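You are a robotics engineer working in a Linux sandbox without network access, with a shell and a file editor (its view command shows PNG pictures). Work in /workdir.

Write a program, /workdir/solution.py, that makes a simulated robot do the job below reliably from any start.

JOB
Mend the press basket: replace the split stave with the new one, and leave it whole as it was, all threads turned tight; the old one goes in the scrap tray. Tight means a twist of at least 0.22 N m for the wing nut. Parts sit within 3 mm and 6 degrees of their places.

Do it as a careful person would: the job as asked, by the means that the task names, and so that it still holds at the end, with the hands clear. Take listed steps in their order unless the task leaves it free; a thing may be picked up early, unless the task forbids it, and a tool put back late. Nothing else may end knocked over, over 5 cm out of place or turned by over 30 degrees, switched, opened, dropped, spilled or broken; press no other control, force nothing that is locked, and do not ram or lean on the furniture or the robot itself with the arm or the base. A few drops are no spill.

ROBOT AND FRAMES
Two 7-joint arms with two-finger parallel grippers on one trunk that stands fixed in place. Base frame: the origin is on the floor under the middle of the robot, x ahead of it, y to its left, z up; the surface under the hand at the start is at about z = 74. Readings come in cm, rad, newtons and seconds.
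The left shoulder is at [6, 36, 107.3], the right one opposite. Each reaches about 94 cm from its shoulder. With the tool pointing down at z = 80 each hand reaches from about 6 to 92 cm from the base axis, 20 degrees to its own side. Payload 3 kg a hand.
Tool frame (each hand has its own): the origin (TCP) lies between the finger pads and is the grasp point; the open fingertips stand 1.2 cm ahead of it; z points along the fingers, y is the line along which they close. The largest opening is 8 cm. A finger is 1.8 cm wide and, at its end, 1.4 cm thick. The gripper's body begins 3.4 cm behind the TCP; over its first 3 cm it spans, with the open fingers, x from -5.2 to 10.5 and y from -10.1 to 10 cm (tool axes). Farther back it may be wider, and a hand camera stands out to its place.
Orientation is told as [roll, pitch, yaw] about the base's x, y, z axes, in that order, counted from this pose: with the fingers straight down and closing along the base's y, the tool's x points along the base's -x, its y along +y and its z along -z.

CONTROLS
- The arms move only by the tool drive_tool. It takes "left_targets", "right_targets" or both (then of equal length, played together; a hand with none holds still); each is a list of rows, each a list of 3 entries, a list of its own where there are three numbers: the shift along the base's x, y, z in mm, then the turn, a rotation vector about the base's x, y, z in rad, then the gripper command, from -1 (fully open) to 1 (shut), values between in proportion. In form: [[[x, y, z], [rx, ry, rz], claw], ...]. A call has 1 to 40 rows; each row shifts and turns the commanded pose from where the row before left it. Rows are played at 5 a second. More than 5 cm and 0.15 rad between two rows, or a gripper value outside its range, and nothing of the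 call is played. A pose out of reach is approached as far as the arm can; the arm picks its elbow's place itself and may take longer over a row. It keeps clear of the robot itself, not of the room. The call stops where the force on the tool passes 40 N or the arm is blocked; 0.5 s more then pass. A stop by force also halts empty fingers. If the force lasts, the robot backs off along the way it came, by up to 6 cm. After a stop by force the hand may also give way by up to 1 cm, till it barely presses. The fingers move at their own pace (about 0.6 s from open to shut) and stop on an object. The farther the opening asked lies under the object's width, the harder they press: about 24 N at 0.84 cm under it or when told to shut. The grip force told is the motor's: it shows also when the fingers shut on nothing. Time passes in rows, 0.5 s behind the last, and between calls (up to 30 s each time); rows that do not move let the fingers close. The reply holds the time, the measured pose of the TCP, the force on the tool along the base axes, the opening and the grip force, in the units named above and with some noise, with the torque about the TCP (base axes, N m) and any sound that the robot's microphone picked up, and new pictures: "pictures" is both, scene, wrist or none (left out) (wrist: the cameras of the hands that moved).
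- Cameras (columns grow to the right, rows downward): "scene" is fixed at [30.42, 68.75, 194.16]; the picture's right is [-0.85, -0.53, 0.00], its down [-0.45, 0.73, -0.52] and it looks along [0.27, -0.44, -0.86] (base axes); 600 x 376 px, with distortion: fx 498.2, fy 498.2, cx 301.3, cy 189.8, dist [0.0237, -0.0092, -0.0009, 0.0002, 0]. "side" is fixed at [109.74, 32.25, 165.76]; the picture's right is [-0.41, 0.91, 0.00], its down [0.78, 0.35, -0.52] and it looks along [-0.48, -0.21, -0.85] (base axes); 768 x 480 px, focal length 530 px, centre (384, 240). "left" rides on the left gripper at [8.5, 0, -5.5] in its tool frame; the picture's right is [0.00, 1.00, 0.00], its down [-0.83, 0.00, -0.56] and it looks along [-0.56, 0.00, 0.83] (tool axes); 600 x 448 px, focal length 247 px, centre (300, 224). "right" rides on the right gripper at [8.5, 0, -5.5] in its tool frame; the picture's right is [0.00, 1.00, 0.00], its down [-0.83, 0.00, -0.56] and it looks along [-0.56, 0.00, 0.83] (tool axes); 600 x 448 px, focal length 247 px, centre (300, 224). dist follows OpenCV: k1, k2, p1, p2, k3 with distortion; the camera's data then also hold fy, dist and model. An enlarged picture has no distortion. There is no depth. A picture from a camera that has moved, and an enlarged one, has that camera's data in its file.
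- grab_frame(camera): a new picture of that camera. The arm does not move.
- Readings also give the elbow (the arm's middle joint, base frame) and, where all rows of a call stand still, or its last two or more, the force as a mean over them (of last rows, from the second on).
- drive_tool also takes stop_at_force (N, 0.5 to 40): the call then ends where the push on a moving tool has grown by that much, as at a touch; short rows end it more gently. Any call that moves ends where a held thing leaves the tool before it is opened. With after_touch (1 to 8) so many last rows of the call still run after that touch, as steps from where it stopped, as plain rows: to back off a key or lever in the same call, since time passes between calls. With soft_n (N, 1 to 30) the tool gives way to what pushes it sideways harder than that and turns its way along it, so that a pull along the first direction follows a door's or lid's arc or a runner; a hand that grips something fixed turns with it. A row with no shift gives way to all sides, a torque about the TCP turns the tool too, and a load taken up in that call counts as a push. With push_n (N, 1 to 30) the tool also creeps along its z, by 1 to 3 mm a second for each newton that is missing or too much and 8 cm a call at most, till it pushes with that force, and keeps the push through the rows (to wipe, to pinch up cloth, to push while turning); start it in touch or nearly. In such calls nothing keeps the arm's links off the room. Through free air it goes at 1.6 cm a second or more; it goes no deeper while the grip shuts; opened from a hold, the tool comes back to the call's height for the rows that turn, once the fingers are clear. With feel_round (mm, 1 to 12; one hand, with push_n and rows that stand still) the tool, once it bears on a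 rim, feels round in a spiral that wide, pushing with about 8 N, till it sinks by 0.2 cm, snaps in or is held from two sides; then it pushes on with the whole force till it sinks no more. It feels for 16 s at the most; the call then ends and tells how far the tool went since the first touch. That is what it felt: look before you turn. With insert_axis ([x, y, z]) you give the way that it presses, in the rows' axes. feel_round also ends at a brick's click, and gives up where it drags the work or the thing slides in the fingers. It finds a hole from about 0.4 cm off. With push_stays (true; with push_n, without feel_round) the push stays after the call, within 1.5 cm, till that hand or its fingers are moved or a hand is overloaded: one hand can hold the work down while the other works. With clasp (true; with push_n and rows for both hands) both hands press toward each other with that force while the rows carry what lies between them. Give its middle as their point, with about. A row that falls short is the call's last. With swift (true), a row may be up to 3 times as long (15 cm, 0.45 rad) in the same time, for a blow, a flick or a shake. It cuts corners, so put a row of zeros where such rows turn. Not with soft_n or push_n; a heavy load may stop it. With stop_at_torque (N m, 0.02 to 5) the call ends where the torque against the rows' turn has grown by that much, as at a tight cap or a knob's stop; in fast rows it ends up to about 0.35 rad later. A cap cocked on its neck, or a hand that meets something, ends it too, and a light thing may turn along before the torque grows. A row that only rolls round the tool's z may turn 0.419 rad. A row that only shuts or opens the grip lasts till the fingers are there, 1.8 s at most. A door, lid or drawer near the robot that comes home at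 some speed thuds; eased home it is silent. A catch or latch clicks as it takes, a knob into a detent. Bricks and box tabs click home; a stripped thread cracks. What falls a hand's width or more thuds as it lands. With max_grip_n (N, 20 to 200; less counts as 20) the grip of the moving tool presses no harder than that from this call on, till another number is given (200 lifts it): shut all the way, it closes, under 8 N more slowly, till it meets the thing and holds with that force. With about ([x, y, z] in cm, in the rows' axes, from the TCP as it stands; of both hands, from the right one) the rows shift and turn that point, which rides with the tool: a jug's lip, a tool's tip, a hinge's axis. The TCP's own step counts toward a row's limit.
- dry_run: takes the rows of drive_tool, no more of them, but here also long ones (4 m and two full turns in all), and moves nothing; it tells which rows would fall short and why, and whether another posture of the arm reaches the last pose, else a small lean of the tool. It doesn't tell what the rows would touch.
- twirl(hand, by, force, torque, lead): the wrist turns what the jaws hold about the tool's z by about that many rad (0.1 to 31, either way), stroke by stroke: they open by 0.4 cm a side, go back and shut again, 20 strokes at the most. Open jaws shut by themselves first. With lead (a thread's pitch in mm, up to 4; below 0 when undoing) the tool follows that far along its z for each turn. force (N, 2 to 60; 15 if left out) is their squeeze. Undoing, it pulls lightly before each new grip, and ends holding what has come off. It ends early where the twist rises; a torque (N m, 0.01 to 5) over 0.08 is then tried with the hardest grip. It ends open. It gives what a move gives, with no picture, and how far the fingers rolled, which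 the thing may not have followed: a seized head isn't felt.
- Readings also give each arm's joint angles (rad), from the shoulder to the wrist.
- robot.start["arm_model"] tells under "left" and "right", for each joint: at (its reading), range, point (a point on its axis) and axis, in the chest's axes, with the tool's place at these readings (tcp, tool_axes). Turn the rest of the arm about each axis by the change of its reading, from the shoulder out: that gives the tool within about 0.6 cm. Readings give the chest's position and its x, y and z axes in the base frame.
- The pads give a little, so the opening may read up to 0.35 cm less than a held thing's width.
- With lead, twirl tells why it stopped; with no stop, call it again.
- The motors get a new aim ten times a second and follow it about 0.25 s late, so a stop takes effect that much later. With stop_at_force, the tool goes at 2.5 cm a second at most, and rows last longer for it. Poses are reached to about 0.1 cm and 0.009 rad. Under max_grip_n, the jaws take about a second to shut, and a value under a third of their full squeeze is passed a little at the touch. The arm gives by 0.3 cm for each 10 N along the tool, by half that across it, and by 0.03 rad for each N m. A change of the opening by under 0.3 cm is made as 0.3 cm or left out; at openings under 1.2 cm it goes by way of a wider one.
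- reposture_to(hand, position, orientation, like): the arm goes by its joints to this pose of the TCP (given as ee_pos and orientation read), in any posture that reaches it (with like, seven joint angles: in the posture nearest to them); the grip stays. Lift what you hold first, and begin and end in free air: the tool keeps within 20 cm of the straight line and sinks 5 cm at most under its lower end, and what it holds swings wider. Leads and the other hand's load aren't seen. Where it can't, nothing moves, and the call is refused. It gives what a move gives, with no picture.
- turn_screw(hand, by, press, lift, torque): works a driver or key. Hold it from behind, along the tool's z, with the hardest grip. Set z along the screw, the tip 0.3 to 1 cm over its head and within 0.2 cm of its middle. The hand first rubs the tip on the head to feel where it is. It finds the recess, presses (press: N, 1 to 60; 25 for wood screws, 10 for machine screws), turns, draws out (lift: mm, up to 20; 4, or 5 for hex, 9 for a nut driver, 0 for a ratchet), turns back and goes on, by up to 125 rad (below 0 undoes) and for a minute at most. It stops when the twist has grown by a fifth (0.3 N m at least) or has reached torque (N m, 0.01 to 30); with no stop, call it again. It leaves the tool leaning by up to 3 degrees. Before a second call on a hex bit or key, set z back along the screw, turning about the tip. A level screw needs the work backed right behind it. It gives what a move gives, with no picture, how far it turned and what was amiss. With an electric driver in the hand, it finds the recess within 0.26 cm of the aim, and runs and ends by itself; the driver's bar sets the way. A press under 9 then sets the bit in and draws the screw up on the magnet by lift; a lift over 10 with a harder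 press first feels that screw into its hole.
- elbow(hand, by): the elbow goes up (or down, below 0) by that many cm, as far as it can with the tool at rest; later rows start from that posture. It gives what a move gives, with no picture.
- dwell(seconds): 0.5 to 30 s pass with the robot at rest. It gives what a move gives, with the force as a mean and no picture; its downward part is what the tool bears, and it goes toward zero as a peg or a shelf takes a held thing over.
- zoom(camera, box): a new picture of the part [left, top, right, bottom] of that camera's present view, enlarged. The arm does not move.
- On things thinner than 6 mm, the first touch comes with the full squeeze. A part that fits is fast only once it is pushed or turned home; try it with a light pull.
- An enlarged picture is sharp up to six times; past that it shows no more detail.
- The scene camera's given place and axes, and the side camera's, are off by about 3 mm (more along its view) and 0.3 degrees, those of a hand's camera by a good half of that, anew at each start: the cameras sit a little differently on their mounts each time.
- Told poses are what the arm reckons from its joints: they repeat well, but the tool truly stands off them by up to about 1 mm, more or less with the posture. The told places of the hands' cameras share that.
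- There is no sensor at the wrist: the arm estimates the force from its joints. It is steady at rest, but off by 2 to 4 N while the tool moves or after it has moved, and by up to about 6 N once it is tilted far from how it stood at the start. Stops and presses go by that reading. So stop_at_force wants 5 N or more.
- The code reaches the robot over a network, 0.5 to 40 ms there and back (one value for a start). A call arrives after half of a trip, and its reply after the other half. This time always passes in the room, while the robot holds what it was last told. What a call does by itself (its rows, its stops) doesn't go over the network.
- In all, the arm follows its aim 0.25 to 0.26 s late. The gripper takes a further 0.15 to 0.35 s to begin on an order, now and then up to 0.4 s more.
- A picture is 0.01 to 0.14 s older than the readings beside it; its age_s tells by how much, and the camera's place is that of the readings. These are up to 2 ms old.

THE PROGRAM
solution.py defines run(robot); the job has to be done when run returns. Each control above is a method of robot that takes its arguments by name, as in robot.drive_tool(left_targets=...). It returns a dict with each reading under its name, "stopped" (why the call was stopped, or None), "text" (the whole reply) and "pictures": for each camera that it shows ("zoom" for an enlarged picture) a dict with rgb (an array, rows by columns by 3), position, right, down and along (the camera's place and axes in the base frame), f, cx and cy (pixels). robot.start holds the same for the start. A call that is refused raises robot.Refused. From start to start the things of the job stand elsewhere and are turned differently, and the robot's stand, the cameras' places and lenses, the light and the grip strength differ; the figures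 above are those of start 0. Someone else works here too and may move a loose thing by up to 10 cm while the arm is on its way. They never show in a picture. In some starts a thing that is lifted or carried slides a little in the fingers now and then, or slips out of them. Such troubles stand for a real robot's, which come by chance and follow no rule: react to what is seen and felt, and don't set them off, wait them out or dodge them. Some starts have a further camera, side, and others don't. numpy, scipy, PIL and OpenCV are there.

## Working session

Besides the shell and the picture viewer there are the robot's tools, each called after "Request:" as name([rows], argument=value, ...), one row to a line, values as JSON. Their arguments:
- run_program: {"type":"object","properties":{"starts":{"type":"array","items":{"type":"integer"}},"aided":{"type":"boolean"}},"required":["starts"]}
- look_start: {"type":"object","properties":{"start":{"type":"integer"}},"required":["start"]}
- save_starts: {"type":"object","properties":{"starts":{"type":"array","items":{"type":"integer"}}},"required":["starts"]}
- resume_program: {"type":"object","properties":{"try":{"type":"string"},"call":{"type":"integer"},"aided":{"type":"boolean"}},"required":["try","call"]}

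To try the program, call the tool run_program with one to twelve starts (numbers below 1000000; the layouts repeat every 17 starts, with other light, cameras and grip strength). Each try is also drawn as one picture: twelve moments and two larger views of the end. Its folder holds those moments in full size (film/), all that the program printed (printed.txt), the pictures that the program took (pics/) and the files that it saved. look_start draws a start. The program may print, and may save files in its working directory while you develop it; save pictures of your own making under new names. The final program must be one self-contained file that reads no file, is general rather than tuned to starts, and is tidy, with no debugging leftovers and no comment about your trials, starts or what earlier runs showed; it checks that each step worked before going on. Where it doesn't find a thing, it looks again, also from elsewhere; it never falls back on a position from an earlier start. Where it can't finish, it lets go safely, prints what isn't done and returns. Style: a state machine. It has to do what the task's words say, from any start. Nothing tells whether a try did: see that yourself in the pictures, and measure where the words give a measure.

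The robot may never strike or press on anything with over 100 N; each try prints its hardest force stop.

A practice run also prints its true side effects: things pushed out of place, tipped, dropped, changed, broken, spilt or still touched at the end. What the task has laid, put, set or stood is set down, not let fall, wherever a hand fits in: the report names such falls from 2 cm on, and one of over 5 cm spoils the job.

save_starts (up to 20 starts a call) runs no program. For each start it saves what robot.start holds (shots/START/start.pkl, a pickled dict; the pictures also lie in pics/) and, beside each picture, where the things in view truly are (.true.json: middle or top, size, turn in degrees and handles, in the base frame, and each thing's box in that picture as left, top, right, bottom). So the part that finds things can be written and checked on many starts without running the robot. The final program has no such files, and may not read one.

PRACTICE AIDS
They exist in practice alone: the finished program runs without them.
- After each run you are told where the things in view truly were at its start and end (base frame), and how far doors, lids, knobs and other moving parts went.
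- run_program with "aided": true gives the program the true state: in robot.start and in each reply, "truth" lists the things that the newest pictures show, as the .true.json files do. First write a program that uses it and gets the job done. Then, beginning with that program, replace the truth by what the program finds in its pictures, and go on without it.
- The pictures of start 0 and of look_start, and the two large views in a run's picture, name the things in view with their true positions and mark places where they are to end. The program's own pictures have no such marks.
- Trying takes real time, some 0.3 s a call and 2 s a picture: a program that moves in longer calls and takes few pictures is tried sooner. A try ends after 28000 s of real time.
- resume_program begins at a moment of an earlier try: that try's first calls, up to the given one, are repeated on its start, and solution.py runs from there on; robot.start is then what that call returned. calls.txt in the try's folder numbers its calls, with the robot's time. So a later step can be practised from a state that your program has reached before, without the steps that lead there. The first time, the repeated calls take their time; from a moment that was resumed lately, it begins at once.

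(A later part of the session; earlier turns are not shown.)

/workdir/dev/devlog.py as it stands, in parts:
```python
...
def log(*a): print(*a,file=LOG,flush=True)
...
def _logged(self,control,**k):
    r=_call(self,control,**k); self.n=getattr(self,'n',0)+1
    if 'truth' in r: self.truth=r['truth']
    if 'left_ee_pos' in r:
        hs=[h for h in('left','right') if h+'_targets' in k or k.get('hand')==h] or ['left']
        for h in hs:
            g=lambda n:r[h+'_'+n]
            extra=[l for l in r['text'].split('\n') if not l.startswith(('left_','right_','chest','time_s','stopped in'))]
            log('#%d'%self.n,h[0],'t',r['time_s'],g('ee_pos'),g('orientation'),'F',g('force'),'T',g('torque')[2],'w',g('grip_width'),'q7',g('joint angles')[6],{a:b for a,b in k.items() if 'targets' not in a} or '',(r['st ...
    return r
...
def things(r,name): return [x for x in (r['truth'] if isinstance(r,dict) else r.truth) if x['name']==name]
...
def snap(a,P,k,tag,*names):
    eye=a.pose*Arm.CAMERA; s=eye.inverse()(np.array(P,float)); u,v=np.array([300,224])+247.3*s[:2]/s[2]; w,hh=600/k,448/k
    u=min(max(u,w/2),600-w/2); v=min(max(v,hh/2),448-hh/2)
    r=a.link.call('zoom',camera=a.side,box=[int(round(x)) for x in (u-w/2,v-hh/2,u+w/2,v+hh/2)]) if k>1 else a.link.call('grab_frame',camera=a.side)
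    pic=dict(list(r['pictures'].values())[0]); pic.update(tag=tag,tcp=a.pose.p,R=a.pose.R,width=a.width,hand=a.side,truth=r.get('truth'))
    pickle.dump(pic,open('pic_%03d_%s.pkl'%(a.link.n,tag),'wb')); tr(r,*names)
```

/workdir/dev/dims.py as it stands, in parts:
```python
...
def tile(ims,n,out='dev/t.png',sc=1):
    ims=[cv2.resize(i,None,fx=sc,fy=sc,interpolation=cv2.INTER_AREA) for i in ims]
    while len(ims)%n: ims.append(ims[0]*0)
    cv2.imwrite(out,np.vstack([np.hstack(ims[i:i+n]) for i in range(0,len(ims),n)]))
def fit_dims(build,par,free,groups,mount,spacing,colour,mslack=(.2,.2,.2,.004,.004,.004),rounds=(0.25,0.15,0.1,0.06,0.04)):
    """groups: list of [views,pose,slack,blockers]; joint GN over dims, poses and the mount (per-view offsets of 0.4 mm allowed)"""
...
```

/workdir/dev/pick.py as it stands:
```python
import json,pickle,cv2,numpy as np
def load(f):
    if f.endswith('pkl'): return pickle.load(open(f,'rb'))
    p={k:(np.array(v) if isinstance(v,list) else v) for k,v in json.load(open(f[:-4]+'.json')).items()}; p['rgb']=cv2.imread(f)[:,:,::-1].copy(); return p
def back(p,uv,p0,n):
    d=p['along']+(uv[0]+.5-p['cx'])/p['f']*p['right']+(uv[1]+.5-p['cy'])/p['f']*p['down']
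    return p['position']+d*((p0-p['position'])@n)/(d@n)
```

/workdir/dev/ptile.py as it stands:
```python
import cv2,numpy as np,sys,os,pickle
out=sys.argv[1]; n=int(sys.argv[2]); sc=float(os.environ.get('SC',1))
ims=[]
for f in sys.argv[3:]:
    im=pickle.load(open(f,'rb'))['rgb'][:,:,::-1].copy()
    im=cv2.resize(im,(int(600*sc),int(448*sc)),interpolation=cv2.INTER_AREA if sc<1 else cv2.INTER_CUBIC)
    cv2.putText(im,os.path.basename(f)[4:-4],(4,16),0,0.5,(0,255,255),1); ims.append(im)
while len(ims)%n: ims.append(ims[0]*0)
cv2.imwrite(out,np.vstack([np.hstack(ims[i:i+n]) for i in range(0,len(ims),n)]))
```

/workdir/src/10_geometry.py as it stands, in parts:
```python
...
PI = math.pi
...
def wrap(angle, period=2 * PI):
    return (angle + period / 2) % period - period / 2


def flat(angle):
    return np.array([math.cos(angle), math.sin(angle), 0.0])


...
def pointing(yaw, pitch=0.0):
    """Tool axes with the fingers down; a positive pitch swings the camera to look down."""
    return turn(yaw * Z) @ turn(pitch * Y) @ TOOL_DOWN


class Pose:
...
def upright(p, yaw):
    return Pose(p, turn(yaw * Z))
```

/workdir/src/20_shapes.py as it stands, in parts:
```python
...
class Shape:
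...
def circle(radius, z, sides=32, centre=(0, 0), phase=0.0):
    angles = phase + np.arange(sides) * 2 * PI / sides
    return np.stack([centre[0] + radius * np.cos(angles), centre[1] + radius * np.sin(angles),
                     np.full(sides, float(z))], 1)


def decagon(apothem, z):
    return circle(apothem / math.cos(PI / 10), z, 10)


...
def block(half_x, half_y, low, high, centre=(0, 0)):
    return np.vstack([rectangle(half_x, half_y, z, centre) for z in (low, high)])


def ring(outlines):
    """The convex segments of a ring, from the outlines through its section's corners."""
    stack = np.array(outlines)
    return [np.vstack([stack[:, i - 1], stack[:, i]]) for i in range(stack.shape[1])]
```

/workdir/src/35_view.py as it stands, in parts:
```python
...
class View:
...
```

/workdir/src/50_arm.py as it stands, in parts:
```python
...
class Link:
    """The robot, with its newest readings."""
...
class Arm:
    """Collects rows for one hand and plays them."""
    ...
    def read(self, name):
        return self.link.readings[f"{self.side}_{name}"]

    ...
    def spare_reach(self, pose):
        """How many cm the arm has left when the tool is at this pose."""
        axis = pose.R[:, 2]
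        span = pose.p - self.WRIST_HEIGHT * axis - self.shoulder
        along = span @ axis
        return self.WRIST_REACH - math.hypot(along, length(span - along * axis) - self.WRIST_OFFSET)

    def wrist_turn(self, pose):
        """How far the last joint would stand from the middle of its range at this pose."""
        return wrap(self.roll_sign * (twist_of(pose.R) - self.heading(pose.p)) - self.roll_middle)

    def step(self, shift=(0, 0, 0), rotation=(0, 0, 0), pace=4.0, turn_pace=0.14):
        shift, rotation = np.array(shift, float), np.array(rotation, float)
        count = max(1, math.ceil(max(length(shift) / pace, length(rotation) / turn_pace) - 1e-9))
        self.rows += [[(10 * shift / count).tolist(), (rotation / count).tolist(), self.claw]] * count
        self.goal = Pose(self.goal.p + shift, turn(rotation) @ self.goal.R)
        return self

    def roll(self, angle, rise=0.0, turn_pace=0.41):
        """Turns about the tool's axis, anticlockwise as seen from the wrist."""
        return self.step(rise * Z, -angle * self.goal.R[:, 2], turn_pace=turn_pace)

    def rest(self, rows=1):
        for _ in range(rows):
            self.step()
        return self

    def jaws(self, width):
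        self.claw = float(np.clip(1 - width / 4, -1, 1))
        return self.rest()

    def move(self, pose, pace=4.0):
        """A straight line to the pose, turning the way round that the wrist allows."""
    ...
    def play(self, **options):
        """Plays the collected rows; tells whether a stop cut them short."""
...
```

```bash
cd /workdir; sed -i "s/if not l.startswith(('left_','right_','chest','time_s','stopped in'))/if not l.startswith(('left_','right_','chest','time_s','stopped in')) and 'joints allow' not in l/" dev/devlog.py
cat > dev/e8.py <<'E'
def run(robot):
    k=Link(robot); k.truth=robot.start['truth']; L=Arm(k,'left'); R=Arm(k,'right')
    pan=things(k,'juice pan')[0]; c=np.array(pan['centre'])*[1,1,0]; yaw=math.radians(pan['yaw']+90)
    nuts=things(k,'wing nut')
    lay=[round(x) for x in c[:2]]
    var={(70,13):'A',(44,3):'B',(65,11):'C',(68,12):'D',(72,3):'E'}.get(tuple(lay),'-'); log('variant',var,lay)
    R.move(Pose((36,-45,112),pointing(0))).play()
    n=np.array(max(nuts,key=lambda t:L.spare_reach(Pose(t['centre'],pointing(0))))['centre'])
    y=min([yaw+PI/2,yaw-PI/2],key=lambda y:abs(L.wrist_turn(Pose(n,pointing(y-.7)))))
    L.jaws({'A':2.8,'B':2.8,'C':2.4,'D':2.8,'E':3.2}[var]).move(Pose((n[0],n[1],100),pointing(y))).move(Pose((n[0],n[1],91),pointing(y))).rest().play()
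    L.step(-3.9*Z).rest().play(); snap(L,n,2.5,'at')
    if var in 'BD':
        L.jaws(0).rest(2).play()
    if var=='D': L.step(-0.8*Z,pace=.2).rest(2).play()
    L.roll(-0.4).rest().play()
    for i in range(36):
        L.roll(-0.05).rest().play()
        if i%3==2: snap(L,n,2.5,'tight','wing nut','juice pan')
        if i==14 and var=='C':
            for j in range(10): L.roll(0.003*(-1)**j).play()
        if i==14 and var=='E':
            for j in range(10): L.step(0.03*(-1)**j*Z).play()
    L.roll(0.3).jaws(5.6).step(12*Z).play(); snap(L,n,2.5,'end','wing nut','juice pan')
E
cat src/10_geometry.py src/50_arm.py dev/devlog.py dev/e8.py > solution.py
```

```text
(no output)
```

Request:
run_program(starts=[0,1,2,3,5], aided=true)

```text
start 0: the program ran to its end; ended at 47 s after 55 calls; force stops 0; side effects: none; picture: runs/009_start0/film.png
truly, at the start (base frame, cm): juice pan middle [69.5, 13.3, 80.4], turned -108.0 degrees; new stave middle [62.3, 36.3, 79.8], turned -88.0 degrees; stave middle [63.9, 11.5, 80.0], turned -72.0 degrees; stave middle [66.0, 8.6, 80.0], turned -36.0 degrees; stave middle [69.4, 7.5, 80.0], turned 0.0 degrees; stave middle [72.9, 8.6, 80.0], turned 36.0 degrees; stave middle [75.0, 11.5, 80.0], turned 72.0 degrees; stave middle [75.0, 15.0, 80.0], turned 108.0 degrees; stave middle [72.9, 18.0, 80.0], turned 144.0 degrees; stave middle [69.5, 19.1, 80.0], turned 180.0 degrees; stave middle [66.1, 18.0, 80.0], turned -144.0 degrees; top hoop middle [69.5, 13.3, 84.6], turned -108.0 degrees; wing nut middle [72.1, 21.4, 86.6], turned -108.0 degrees; wing nut middle [66.8, 5.1, 86.6], turned -108.0 degrees; split stave middle [64.0, 15.1, 80.0], turned -108.0 degrees; basket scrap top [68.7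, -14.2, 74.4], turned -53.0 degrees
truly, at the end (base frame, cm): juice pan middle [68.4, 13.3, 80.4], turned -117.0 degrees; new stave middle [62.3, 36.3, 79.8], turned -88.0 degrees; stave middle [62.7, 12.3, 80.0], turned -81.0 degrees; stave middle [64.3, 9.2, 80.0], turned -45.0 degrees; stave middle [67.5, 7.5, 80.0], turned -9.0 degrees; stave middle [71.0, 8.1, 80.0], turned 27.0 degrees; stave middle [73.6, 10.6, 80.0], turned 63.0 degrees; stave middle [74.2, 14.1, 80.0], turned 99.0 degrees; stave middle [72.6, 17.3, 80.0], turned 135.0 degrees; stave middle [69.4, 19.0, 80.0], turned 171.0 degrees; stave middle [65.8, 18.4, 80.0], turned -153.0 degrees; top hoop middle [68.4, 13.3, 84.6], turned -117.0 degrees; wing nut middle [72.4, 20.9, 86.6], turned -180.0 degrees; wing nut middle [64.5, 5.6, 86.6], turned -117.0 degrees; split stave middle [63.3, 15.9, 80.0], turned -117.0 degrees; basket scrap top [68.7, -14.2, 74.4], turned -53.0 degrees

start 1: the program ran to its end; ended at 45 s after 56 calls; force stops 0; side effects: none; picture: runs/009_start1/film.png
truly, at the start (base frame, cm): juice pan middle [43.8, 2.7, 80.4], turned -64.0 degrees; new stave middle [53.0, 23.0, 79.8], turned -101.0 degrees; stave middle [41.0, -2.4, 80.0], turned -28.0 degrees; stave middle [44.6, -3.1, 80.0], turned 8.0 degrees; stave middle [47.8, -1.5, 80.0], turned 44.0 degrees; stave middle [49.5, 1.6, 80.0], turned 80.0 degrees; stave middle [49.0, 5.2, 80.0], turned 116.0 degrees; stave middle [46.5, 7.8, 80.0], turned 152.0 degrees; stave middle [43.0, 8.4, 80.0], turned -172.0 degrees; stave middle [39.8, 6.9, 80.0], turned -136.0 degrees; stave middle [38.1, 3.7, 80.0], turned -100.0 degrees; top hoop middle [43.8, 2.7, 84.6], turned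 -64.0 degrees; wing nut middle [40.1, 10.5, 86.6], turned -64.0 degrees; wing nut middle [47.5, -5.1, 86.6], turned -64.0 degrees; split stave middle [38.6, 0.2, 80.0], turned -64.0 degrees; basket scrap top [64.7, -25.3, 74.4], turned -91.0 degrees
truly, at the end (base frame, cm): juice pan middle [41.0, 1.8, 80.4], turned -85.0 degrees; new stave middle [53.0, 23.0, 79.8], turned -101.0 degrees; stave middle [36.6, -2.0, 80.0], turned -49.0 degrees; stave middle [39.7, -3.9, 80.0], turned -12.0 degrees; stave middle [43.2, -3.5, 80.0], turned 23.0 degrees; stave middle [45.9, -1.1, 80.0], turned 59.0 degrees; stave middle [46.7, 2.4, 80.0], turned 95.0 degrees; stave middle [45.3, 5.6, 80.0], turned 131.0 degrees; stave middle [42.2, 7.5, 80.0], turned 167.0 degrees; stave middle [38.7, 7.2, 80.0], turned -157.0 degrees; stave middle [36.0, 4.8, 80.0], turned -121.0 degrees; top hoop middle [40.9, 1.8, 84.6], turned -85.0 degrees; wing nut middle [40.2, 10.4, 86.6], turned -147.0 degrees; wing nut middle [41.7, -6.7, 86.6], turned -85.0 degrees; split stave middle [35.2, 1.3, 80.0], turned -85.0 degrees; basket scrap top [64.7, -25.3, 74.4], turned -91.0 degrees

start 2: the program ran to its end; ended at 53 s after 65 calls; force stops 0; side effects: none; picture: runs/009_start2/film.png
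truly, at the start (base frame, cm): juice pan middle [65.0, 11.4, 80.4], turned -48.0 degrees; new stave middle [48.9, 36.1, 79.8], turned -99.0 degrees; stave middle [63.8, 5.8, 80.0], turned -12.0 degrees; stave middle [67.4, 6.2, 80.0], turned 24.0 degrees; stave middle [70.1, 8.6, 80.0], turned 60.0 degrees; stave middle [70.8, 12.1, 80.0], turned 96.0 degrees; stave middle [69.3, 15.3, 80.0], turned 132.0 degrees; stave middle [66.2, 17.1, 80.0], turned 168.0 degrees; stave middle [62.6, 16.7, 80.0], turned -156.0 degrees; stave middle [60.0, 14.3, 80.0], turned -120.0 degrees; stave middle [59.3, 10.8, 80.0], turned -84.0 degrees; top hoop middle [65.0, 11.4, 84.6], turned -48.0 degrees; wing nut middle [59.2, 17.8, 86.6], turned -48.0 degrees; wing nut middle [70.8, 5.1, 86.6], turned -48.0 degrees; split stave middle [60.7, 7.5, 80.0], turned -48.0 degrees; basket scrap top [64.2, -16.3, 74.4], turned -86.0 degrees
truly, at the end (base frame, cm): juice pan middle [63.6, 10.0, 80.4], turned -63.0 degrees; new stave middle [48.9, 36.1, 79.8], turned -99.0 degrees; stave middle [61.1, 4.8, 80.0], turned -27.0 degrees; stave middle [64.6, 4.2, 80.0], turned 10.0 degrees; stave middle [67.7, 5.9, 80.0], turned 45.0 degrees; stave middle [69.4, 9.1, 80.0], turned 81.0 degrees; stave middle [68.8, 12.6, 80.0], turned 117.0 degrees; stave middle [66.2, 15.1, 80.0], turned 153.0 degrees; stave middle [62.7, 15.7, 80.0], turned -171.0 degrees; stave middle [59.5, 14.1, 80.0], turned -135.0 degrees; stave middle [57.9, 10.8, 80.0], turned -99.0 degrees; top hoop middle [63.6, 10.0, 84.6], turned -63.0 degrees; wing nut middle [59.7, 17.6, 86.6], turned -124.0 degrees; wing nut middle [67.6, 2.3, 86.6], turned -63.0 degrees; split stave middle [58.5, 7.3, 80.0], turned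 -63.0 degrees; basket scrap top [64.2, -16.3, 74.4], turned -86.0 degrees

start 3: the program ran to its end; ended at 48 s after 57 calls; force stops 0; side effects: none; picture: runs/009_start3/film.png
truly, at the start (base frame, cm): juice pan middle [67.6, 12.5, 80.4], turned -94.0 degrees; new stave middle [66.6, 33.2, 79.8], turned -87.0 degrees; stave middle [62.7, 9.5, 80.0], turned -58.0 degrees; stave middle [65.4, 7.1, 80.0], turned -22.0 degrees; stave middle [69.0, 6.9, 80.0], turned 14.0 degrees; stave middle [72.0, 8.8, 80.0], turned 50.0 degrees; stave middle [73.4, 12.1, 80.0], turned 86.0 degrees; stave middle [72.5, 15.6, 80.0], turned 122.0 degrees; stave middle [69.8, 17.9, 80.0], turned 158.0 degrees; stave middle [66.2, 18.1, 80.0], turned -166.0 degrees; stave middle [63.2, 16.3, 80.0], turned -130.0 degrees; top hoop middle [67.6, 12.5, 84.6], turned -94.0 degrees; wing nut middle [68.3, 21.1, 86.6], turned -94.0 degrees; wing nut middle [67.0, 3.9, 86.6], turned -94.0 degrees; split stave middle [61.8, 13.0, 80.0], turned -94.0 degrees; basket scrap top [76.3, -13.1, 74.4], turned -100.0 degrees
truly, at the end (base frame, cm): juice pan middle [64.9, 12.6, 80.4], turned -114.0 degrees; new stave middle [66.6, 33.2, 79.8], turned -87.0 degrees; stave middle [59.2, 11.4, 80.0], turned -78.0 degrees; stave middle [61.0, 8.3, 80.0], turned -42.0 degrees; stave middle [64.3, 6.9, 80.0], turned -6.0 degrees; stave middle [67.8, 7.6, 80.0], turned 30.0 degrees; stave middle [70.2, 10.3, 80.0], turned 66.0 degrees; stave middle [70.6, 13.8, 80.0], turned 102.0 degrees; stave middle [68.8, 16.9, 80.0], turned 138.0 degrees; stave middle [65.5, 18.4, 80.0], turned 174.0 degrees; stave middle [62.0, 17.7, 80.0], turned -150.0 degrees; top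 hoop middle [64.9, 12.6, 84.6], turned -114.0 degrees; wing nut middle [68.4, 20.5, 86.6], turned -179.0 degrees; wing nut middle [61.4, 4.8, 86.6], turned -114.0 degrees; split stave middle [59.6, 15.0, 80.0], turned -114.0 degrees; basket scrap top [76.3, -13.1, 74.4], turned -100.0 degrees

start 5: the program ran to its end; ended at 52 s after 65 calls; force stops 0; side effects: none; picture: runs/009_start5/film.png
truly, at the start (base frame, cm): juice pan middle [72.2, 3.3, 80.4], turned -121.0 degrees; new stave middle [52.3, 20.8, 79.8], turned -88.0 degrees; stave middle [66.4, 2.8, 80.0], turned -85.0 degrees; stave middle [67.8, -0.5, 80.0], turned -49.0 degrees; stave middle [70.9, -2.3, 80.0], turned -13.0 degrees; stave middle [74.4, -2.0, 80.0], turned 23.0 degrees; stave middle [77.2, 0.4, 80.0], turned 59.0 degrees; stave middle [78.0, 3.9, 80.0], turned 95.0 degrees; stave middle [76.6, 7.2, 80.0], turned 131.0 degrees; stave middle [73.5, 9.0, 80.0], turned 167.0 degrees; stave middle [69.9, 8.7, 80.0], turned -157.0 degrees; top hoop middle [72.2, 3.3, 84.6], turned -121.0 degrees; wing nut middle [76.6, 10.7, 86.6], turned -121.0 degrees; wing nut middle [67.8, -4.0, 86.6], turned -121.0 degrees; split stave middle [67.2, 6.3, 80.0], turned -121.0 degrees; basket scrap top [67.5, -25.8, 74.4], turned -105.0 degrees
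truly, at the end (base frame, cm): juice pan middle [72.1, 3.3, 80.4], turned -122.0 degrees; new stave middle [52.3, 20.8, 79.8], turned -88.0 degrees; stave middle [66.3, 2.9, 80.0], turned -86.0 degrees; stave middle [67.7, -0.4, 80.0], turned -50.0 degrees; stave middle [70.7, -2.3, 80.0], turned -14.0 degrees; stave middle [74.3, -2.0, 80.0], turned 22.0 degrees; stave middle [77.0, 0.3, 80.0], turned 58.0 degrees; stave middle [77.9, 3.8, 80.0], turned 94.0 degrees; stave middle [76.5, 7.1, 80.0], turned 130.0 degrees; stave middle [73.5, 9.0, 80.0], turned 166.0 degrees; stave middle [69.9, 8.7, 80.0], turned -158.0 degrees; top hoop middle [72.1, 3.3, 84.6], turned -122.0 degrees; wing nut middle [76.6, 10.7, 86.6], turned -122.0 degrees; wing nut middle [67.6, -4.0, 86.6], turned -180.0 degrees; split stave middle [67.2, 6.4, 80.0], turned -122.0 degrees; basket scrap top [67.5, -25.8, 74.4], turned -105.0 degrees
```

```bash
cd /workdir; cat > dev/tq.py <<'E'
import re,sys,math
for s in sys.argv[1:]:
    print('==',s); y0=None; row=[]
    for l in open(f'runs/{s}/log.txt'):
        m=re.match(r'#(\d+) \w t (\S+) \[(.*?)\] \[(.*?)\] F \[(.*?)\] T (\S+) w (\S+) q7 \S+(.*)',l)
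        if m:
            yaw=float(m[4].split(',')[2]); F=eval(m[5]); row.append(f'{m[6]}({m[7]})'+m[8].strip()[:90])
        elif 'wing nut' in l: nut=eval(l.split('wing nut')[1])
        elif 'juice pan' in l:
            pan=eval(l.split('juice pan')[1]); print(round(math.degrees(yaw)),'F',F,' '.join(row[-13:]),'nut',[n[1] for n in nut],'pan',[p[1] for p in pan]); row=[]
E
python dev/tq.py 009_start{0,1,2,3,5}
```

```text
== 009_start0
40 F (0.6, 0.3, 1.1) -0.04(8.02) 0.15(2.81) -0.02(2.81) 0.03(2.81) 0.06(2.81) 0.13(2.81) 0.06(2.81) nut [-108.0, -108.0] pan [-108.0]
32 F (1.2, 1.9, -0.3) 0.05(2.81) 0.02(2.81) 0.01(2.81) nut [-108.0, -108.0] pan [-108.0]
23 F (1.1, 0.9, 0.3) 0.04(2.81) 0.01(2.81) -0.08(2.81) nut [-108.0, -108.0] pan [-108.0]
15 F (-0.5, -0.9, 0.3) 0.07(2.77) 0.01(2.81) 0.31(2.58) nut [-117.0, -108.0] pan [-108.0]
7 F (-2.5, 0.0, 2.6) 0.21(2.58) 0.41(2.58) 0.43(2.58) nut [-125.0, -108.0] pan [-108.0]
-1 F (-1.2, -1.3, -1.4) 0.47(2.58) 0.62(2.58) 0.62(2.58) nut [-132.0, -108.0] pan [-108.0]
-10 F (-0.7, -1.4, -2.5) 0.82(2.62) 0.7(2.62) 0.82(2.62) nut [-140.0, -108.0] pan [-108.0]
-18 F (-3.2, -0.3, -0.6) 0.64(2.66) 0.99(2.66) 0.97(2.7) nut [-147.0, -108.0] pan [-108.0]
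-26 F (-1.7, -1.1, -1.7) 1.03(2.74) 0.98(2.77) 1.19(2.77) nut [-155.0, -109.0] pan [-109.0]
-35 F (2.7, 0.0, 1.5) 1.37(2.81) 1.36(2.81) 1.03(2.85) nut [-163.0, -109.0] pan [-109.0]
-42 F (5.8, 0.1, 2.2) 1.57(2.85) 1.45(2.85) 1.41(2.89) nut [-170.0, -110.0] pan [-110.0]
-52 F (7.1, -6.4, 0.8) 1.54(2.89) 1.39(2.93) 1.03(2.89) nut [-180.0, -117.0] pan [-117.0]
-37 F (0.3, -0.6, 1.1) 0.01(5.59) nut [-180.0, -117.0] pan [-117.0]
== 009_start1
-95 F (0.3, 0.1, 0.0) 0.0(8.01) -0.02(2.83) -0.08(2.83) -0.1(1.71) -0.03(1.61) 0.12(1.61) 0.15(1.61) 0.25(1.61) nut [-70.0, -64.0] pan [-64.0]
-104 F (-0.6, 1.5, -0.1) 0.25(1.61) 0.36(1.61) 0.24(1.65) nut [-74.0, -64.0] pan [-64.0]
-112 F (0.8, 0.0, 0.1) 0.27(1.65) 0.35(1.68) 0.32(1.68) nut [-78.0, -64.0] pan [-64.0]
-120 F (-1.2, 0.4, -0.1) 0.51(1.68) 0.39(1.71) 0.47(1.71) nut [-85.0, -64.0] pan [-64.0]
-128 F (0.8, -0.6, 0.2) 0.46(1.71) 0.67(1.71) 0.65(1.71) nut [-93.0, -64.0] pan [-64.0]
-137 F (0.1, 0.2, -0.2) 0.76(1.75) 0.86(1.75) 0.93(1.75) nut [-100.0, -64.0] pan [-64.0]
-145 F (1.2, -0.3, 1.4) 0.93(1.78) 1.04(1.78) 1.11(1.82) nut [-107.0, -64.0] pan [-64.0]
-153 F (0.9, -0.4, 0.5) 1.11(1.85) 1.21(1.93) 1.3(1.99) nut [-112.0, -64.0] pan [-64.0]
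-161 F (2.8, 3.6, -0.2) 1.29(2.03) 1.43(2.06) 1.49(2.1) nut [-119.0, -64.0] pan [-64.0]
-170 F (8.9, 0.8, -0.4) 1.6(2.17) 1.6(2.2) 1.28(2.24) nut [-126.0, -67.0] pan [-67.0]
-179 F (13.4, -7.0, -0.2) 1.16(2.24) 1.18(2.2) 1.12(2.2) nut [-135.0, -75.0] pan [-75.0]
172 F (8.0, -1.4, 0.2) 1.01(2.2) 1.17(2.2) 1.05(2.03) nut [-147.0, -85.0] pan [-85.0]
-173 F (-0.7, 1.9, -0.4) -0.02(5.6) nut [-147.0, -85.0] pan [-85.0]
== 009_start2
-80 F (0.3, 1.0, -0.6) -0.07(7.99) 0.25(2.38) 0.1(2.38) 0.19(2.38) 0.22(2.38) 0.28(2.38) 0.08(2.38) nut [-48.0, -48.0] pan [-48.0]
-88 F (-0.5, 2.3, -1.9) 0.06(2.38) 0.15(2.38) 0.16(2.38) nut [-48.0, -48.0] pan [-48.0]
-96 F (1.1, 2.9, -0.1) 0.14(2.38) 0.34(2.15) 0.07(2.48) nut [-52.0, -48.0] pan [-48.0]
-105 F (0.8, -0.2, -1.8) 0.27(2.15) 0.33(2.15) 0.4(2.15) nut [-62.0, -48.0] pan [-48.0]
-113 F (1.2, 2.1, -3.0) 0.52(2.15) 0.5(2.15) 0.64(2.18) nut [-69.0, -48.0] pan [-48.0]
-121 F (0.9, 0.3, -2.6) 0.53(2.18) 0.49(2.18) 0.45(2.18) 0.43(2.18) 0.42(2.18) 0.41(2.18) 0.4(2.18) 0.4(2.18) 0.41(2.18) 0.41(2.18) 0.79(2.18) 0.8(2.21) 0.89(2.24) nut [-77.0, -48.0] pan [-48.0]
-129 F (1.0, 4.9, -1.5) 0.94(2.24) 1.1(2.28) 1.09(2.31) nut [-84.0, -48.0] pan [-48.0]
-138 F (1.2, 2.9, -0.8) 1.22(2.34) 1.16(2.38) 0.94(2.44) nut [-91.0, -48.0] pan [-48.0]
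-146 F (2.0, -1.1, 0.5) 1.35(2.44) 1.34(2.44) 1.62(2.48) nut [-98.0, -48.0] pan [-48.0]
-154 F (6.3, 1.0, -1.1) 1.53(2.48) 1.46(2.51) 1.7(2.51) nut [-106.0, -49.0] pan [-49.0]
-163 F (17.4, -0.3, 0.7) 1.39(2.54) 1.3(2.54) 1.22(2.54) nut [-115.0, -56.0] pan [-56.0]
-172 F (16.1, -2.7, 0.1) 1.42(2.54) 1.23(2.54) 1.2(2.54) nut [-124.0, -63.0] pan [-63.0]
-157 F (-1.0, -0.2, -1.2) 0.15(5.64) nut [-124.0, -63.0] pan [-63.0]
== 009_start3
-125 F (-1.5, -0.8, 11.0) -0.08(8.0) 0.17(2.81) 0.03(2.81) 0.09(1.7) 0.08(1.7) 0.11(1.61) 0.26(1.61) 0.24(1.61) 0.24(1.61) nut [-101.0, -94.0] pan [-94.0]
-133 F (-3.7, -1.2, 11.5) 0.35(1.61) 0.27(1.61) 0.4(1.61) nut [-107.0, -94.0] pan [-94.0]
-142 F (-2.7, -2.7, 8.9) 0.27(1.63) 0.33(1.63) 0.48(1.66) nut [-110.0, -94.0] pan [-94.0]
-150 F (-3.8, -3.5, 7.5) 0.62(1.68) 0.65(1.7) 0.57(1.7) nut [-115.0, -94.0] pan [-94.0]
-158 F (-3.1, -2.9, 7.7) 0.54(1.7) 0.79(1.73) 0.76(1.73) nut [-122.0, -94.0] pan [-94.0]
-167 F (-4.3, -2.3, 10.7) 0.65(1.73) 0.83(1.75) 0.89(1.75) nut [-130.0, -94.0] pan [-94.0]
-175 F (-2.5, -4.0, 8.8) 0.99(1.75) 1.05(1.77) 1.28(1.77) nut [-138.0, -94.0] pan [-94.0]
177 F (-2.9, -3.8, 10.7) 1.15(1.77) 1.25(1.79) 1.36(1.82) nut [-145.0, -95.0] pan [-95.0]
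169 F (0.5, -3.4, 9.8) 1.36(1.84) 1.68(1.86) 1.66(1.91) nut [-151.0, -95.0] pan [-95.0]
160 F (6.7, -7.8, 6.4) 1.48(1.96) 1.81(2.0) 1.78(2.0) nut [-159.0, -97.0] pan [-97.0]
151 F (11.0, -18.1, 4.2) 1.41(2.02) 1.24(2.02) 1.26(2.0) nut [-168.0, -105.0] pan [-105.0]
142 F (9.3, -16.1, 1.0) 1.09(1.89) 1.37(1.89) 1.3(1.89) nut [-179.0, -114.0] pan [-114.0]
157 F (0.2, 0.5, -0.9) 0.02(5.63) nut [-179.0, -114.0] pan [-114.0]
== 009_start5
-152 F (0.1, -1.5, 0.1) -0.01(8.01) -0.11(3.2) 0.05(3.2) -0.06(3.2) -0.04(3.2) -0.09(3.2) -0.16(3.2) nut [-121.0, -121.0] pan [-121.0]
-161 F (0.4, -1.8, 1.6) 0.0(3.2) 0.0(3.2) -0.02(3.2) nut [-121.0, -121.0] pan [-121.0]
-170 F (0.6, -1.4, -0.8) -0.05(3.2) 0.08(3.2) -0.1(3.2) nut [-121.0, -121.0] pan [-121.0]
-178 F (-3.6, 0.2, 1.2) -0.12(3.2) 0.02(3.22) 0.21(3.28) nut [-121.0, -123.0] pan [-121.0]
174 F (-2.8, 0.0, 1.1) 0.17(3.28) 0.1(3.28) 0.29(3.3) nut [-121.0, -131.0] pan [-121.0]
165 F (-3.6, 1.0, 1.2) 0.26(3.3) 0.25(3.3) 0.23(3.3) 0.22(3.3) 0.2(3.3) 0.19(3.3) 0.18(3.3) 0.18(3.3) 0.16(3.3) 0.16(3.3) 0.3(3.3) 0.55(3.3) 0.46(3.33) nut [-121.0, -139.0] pan [-121.0]
157 F (-4.2, 0.5, -0.3) 0.45(3.35) 0.36(3.38) 0.58(3.41) nut [-121.0, -146.0] pan [-121.0]
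149 F (-4.6, 1.2, 0.4) 0.67(3.41) 0.82(3.41) 0.76(3.43) nut [-121.0, -154.0] pan [-121.0]
141 F (-4.3, 0.3, 0.0) 0.78(3.43) 1.0(3.43) 1.07(3.46) nut [-121.0, -162.0] pan [-121.0]
133 F (-4.7, -0.2, 0.5) 1.1(3.46) 1.16(3.48) 1.18(3.48) nut [-121.0, -169.0] pan [-121.0]
125 F (-2.1, -0.3, 1.7) 1.0(3.54) 1.56(3.59) 1.53(3.61) nut [-121.0, -177.0] pan [-121.0]
114 F (5.7, -6.5, -1.8) 0.23(3.54) 0.23(3.56) 0.25(3.56) nut [-122.0, -180.0] pan [-122.0]
130 F (1.1, -2.1, -1.1) -0.01(5.56) nut [-122.0, -180.0] pan [-122.0]
```

```bash
cd /workdir
SC=1 python dev/ptile.py dev/t.png 3 runs/008_start7/pic_0{27,30,38,40}*.pkl runs/008_start8/pic_040*.pkl runs/007_start7/pic_052*.pkl
```

```text
(no output)
```

View /workdir/dev/t.png

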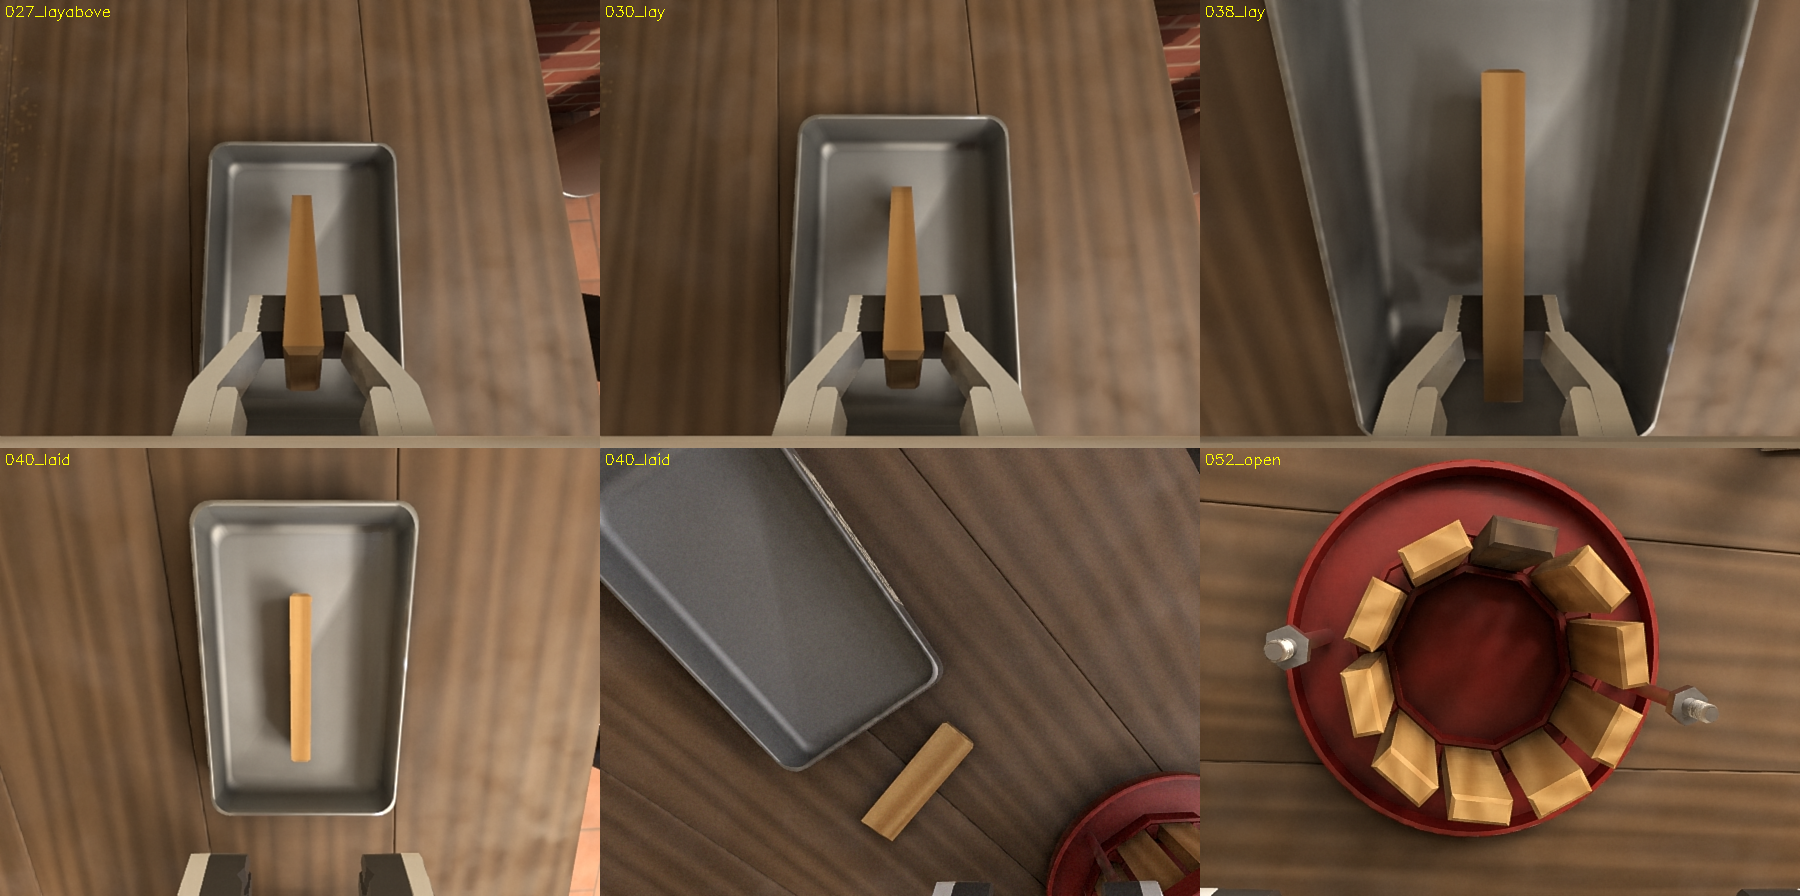

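```bash
cd /workdir; cat > dev/d2.py <<'E'
exec(open('dev/dims.py').read())
def rounded(hx,hy,r,z):
    return np.vstack([circle(r,z,16,(a*(hx-r),b*(hy-r)))[[(4*k+i)%16 for i in range(5)]] for k,(a,b) in enumerate(((1,1),(-1,1),(-1,-1),(1,-1)))])
def tray(p):
    return [np.vstack([rounded(p['bx'],p['by'],p['r'],0),rounded(p['x'],p['y'],p['r'],p['h'])])],[]
par=dict(x=9.2,y=6.2,bx=9.0,by=6.0,r=1.2,h=3.2)
g=[]
for s,n in ((7,('040_laid','027_layabove','004_surveyR','003_surveyL')),(2,('004_surveyR','003_surveyL')),(1,('004_surveyR',)),(8,('040_laid','004_surveyR'))):
    ps=[load(f'runs/008_start{s}/pic_{k}.pkl') for k in n]; t=[x for x in ps[-1]['truth'] if x['name']=='basket scrap'][0]
    g.append([[View(p) for p in ps],upright([*t['top'][:2],74],math.radians(t['yaw'])),(.2,.2,0,0,0,.03),[]])
p,m,ims,sh=fit_dims(tray,par,list(par),g,np.zeros(6),.4,None,mslack=(.01,.01,.01,.001,.001,.001),rounds=(.8,.6,.4,.3,.25,.15,.1))
def pan(p):
    so=ring([circle(p['ro'],0,36),circle(p['ro'],p['h'],36),circle(p['ri'],p['h'],36),circle(p['ri'],0,36)])
    so+=ring([decagon(p['o'],0),decagon(p['o'],p['hh']),decagon(p['i'],p['hh']),decagon(p['i'],0)])
    so+=[np.vstack([circle(p['ri']+.05,z,36) for z in (0,p['f'])])]
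    return so,[]
par=dict(ro=10.6,ri=10.2,h=2.4,o=6.75,i=4.7,hh=2.4,f=1.0)
R7='runs/007_start7/'
g=[[[View(load(R7+n)) for n in ('pic_052_open.pkl','pic_054_open.pkl','pic_066_pocket.pkl','pic_068_pocket.pkl')],upright([62.0,10.15,74],math.radians(-95.5)),(.3,.3,0,0,0,.1),[]]]
st=Shape([block(1.35,.6,0,10)],1)
g[0][3]=[(st,g[0][1]*upright(5.8*flat(a)+Z,a+PI/2)) for a in PI/10+np.arange(10)*PI/5 if abs(wrap(a+PI/2))>.1]
p,m,ims2,sh=fit_dims(pan,par,list(par),g,np.zeros(6),.4,'red',rounds=(.3,.25,.15,.1,.1))
def rods(p):
    so=[]
    for s in (-1,1):
        c=(s*p['at'],0)
        so+=[np.vstack([circle(p['r'],1,24,c),circle(p['r'],p['top']-p['ch'],24,c),circle(p['tip'],p['top'],24,c)]),np.vstack([circle(p['hex'],z,6,c) for z in (p['lo'],p['hi'])])]
    return so,[]
par=dict(at=8.6,r=.4,top=12.8,ch=.15,tip=.3,hex=.8,lo=10.2,hi=10.8)
g=[[[View(load(R7+n)) for n in ('pic_052_open.pkl','pic_054_open.pkl','pic_041_hooplifted.pkl')],g[0][1],(.3,.3,0,0,0,.1),g[0][3]]]
p,m,ims3,sh=fit_dims(rods,par,[k for k in par if k not in('top','ch')],g,m,.15,None,rounds=(.25,.15,.1,.1,.06))
tile(ims[:3]+ims2[:3]+ims3,3,sc=1)
E
python dev/d2.py
```

```text
{'x': 8.931, 'y': 6.031, 'bx': 8.896, 'by': 5.988, 'r': 1.109, 'h': 3.199}
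mount [-0.0033 -0.0056 -0.0033  0.0031 -0.0007  0.0015] support [0.92, 0.88, 0.98, 0.86, 0.91, 0.9, 0.97, 0.77, 0.87] off 0.03
  pose [ 60.607 -19.96   74.   ] -94.16 0.0
  pose [ 64.045 -16.499  74.   ] -85.89 0.0
  pose [ 64.565 -25.361  74.   ] -91.0 0.0
  pose [ 75.827 -16.759  74.   ] -99.93 0.0
{'ro': 10.611, 'ri': 10.279, 'h': 2.23, 'o': 6.818, 'i': 4.692, 'hh': 2.384, 'f': 1.0}
mount [ 2.000e-03 -2.332e-01 -1.303e-01  2.000e-04 -1.800e-03  1.300e-03] support [0.54, 0.54, 0.67, 0.56] off 0.027
  pose [61.828 10.065 74.   ] -95.55 0.0
{'at': 8.541, 'r': 0.415, 'top': 12.8, 'ch': 0.15, 'tip': 0.293, 'hex': 0.754, 'lo': 9.965, 'hi': 10.726}
mount [ 0.0815 -0.1427 -0.0383  0.0038 -0.005   0.0005] support [0.58, 0.59, 0.37] off 0.006
  pose [61.842 10.053 74.   ] -95.68 0.0
```

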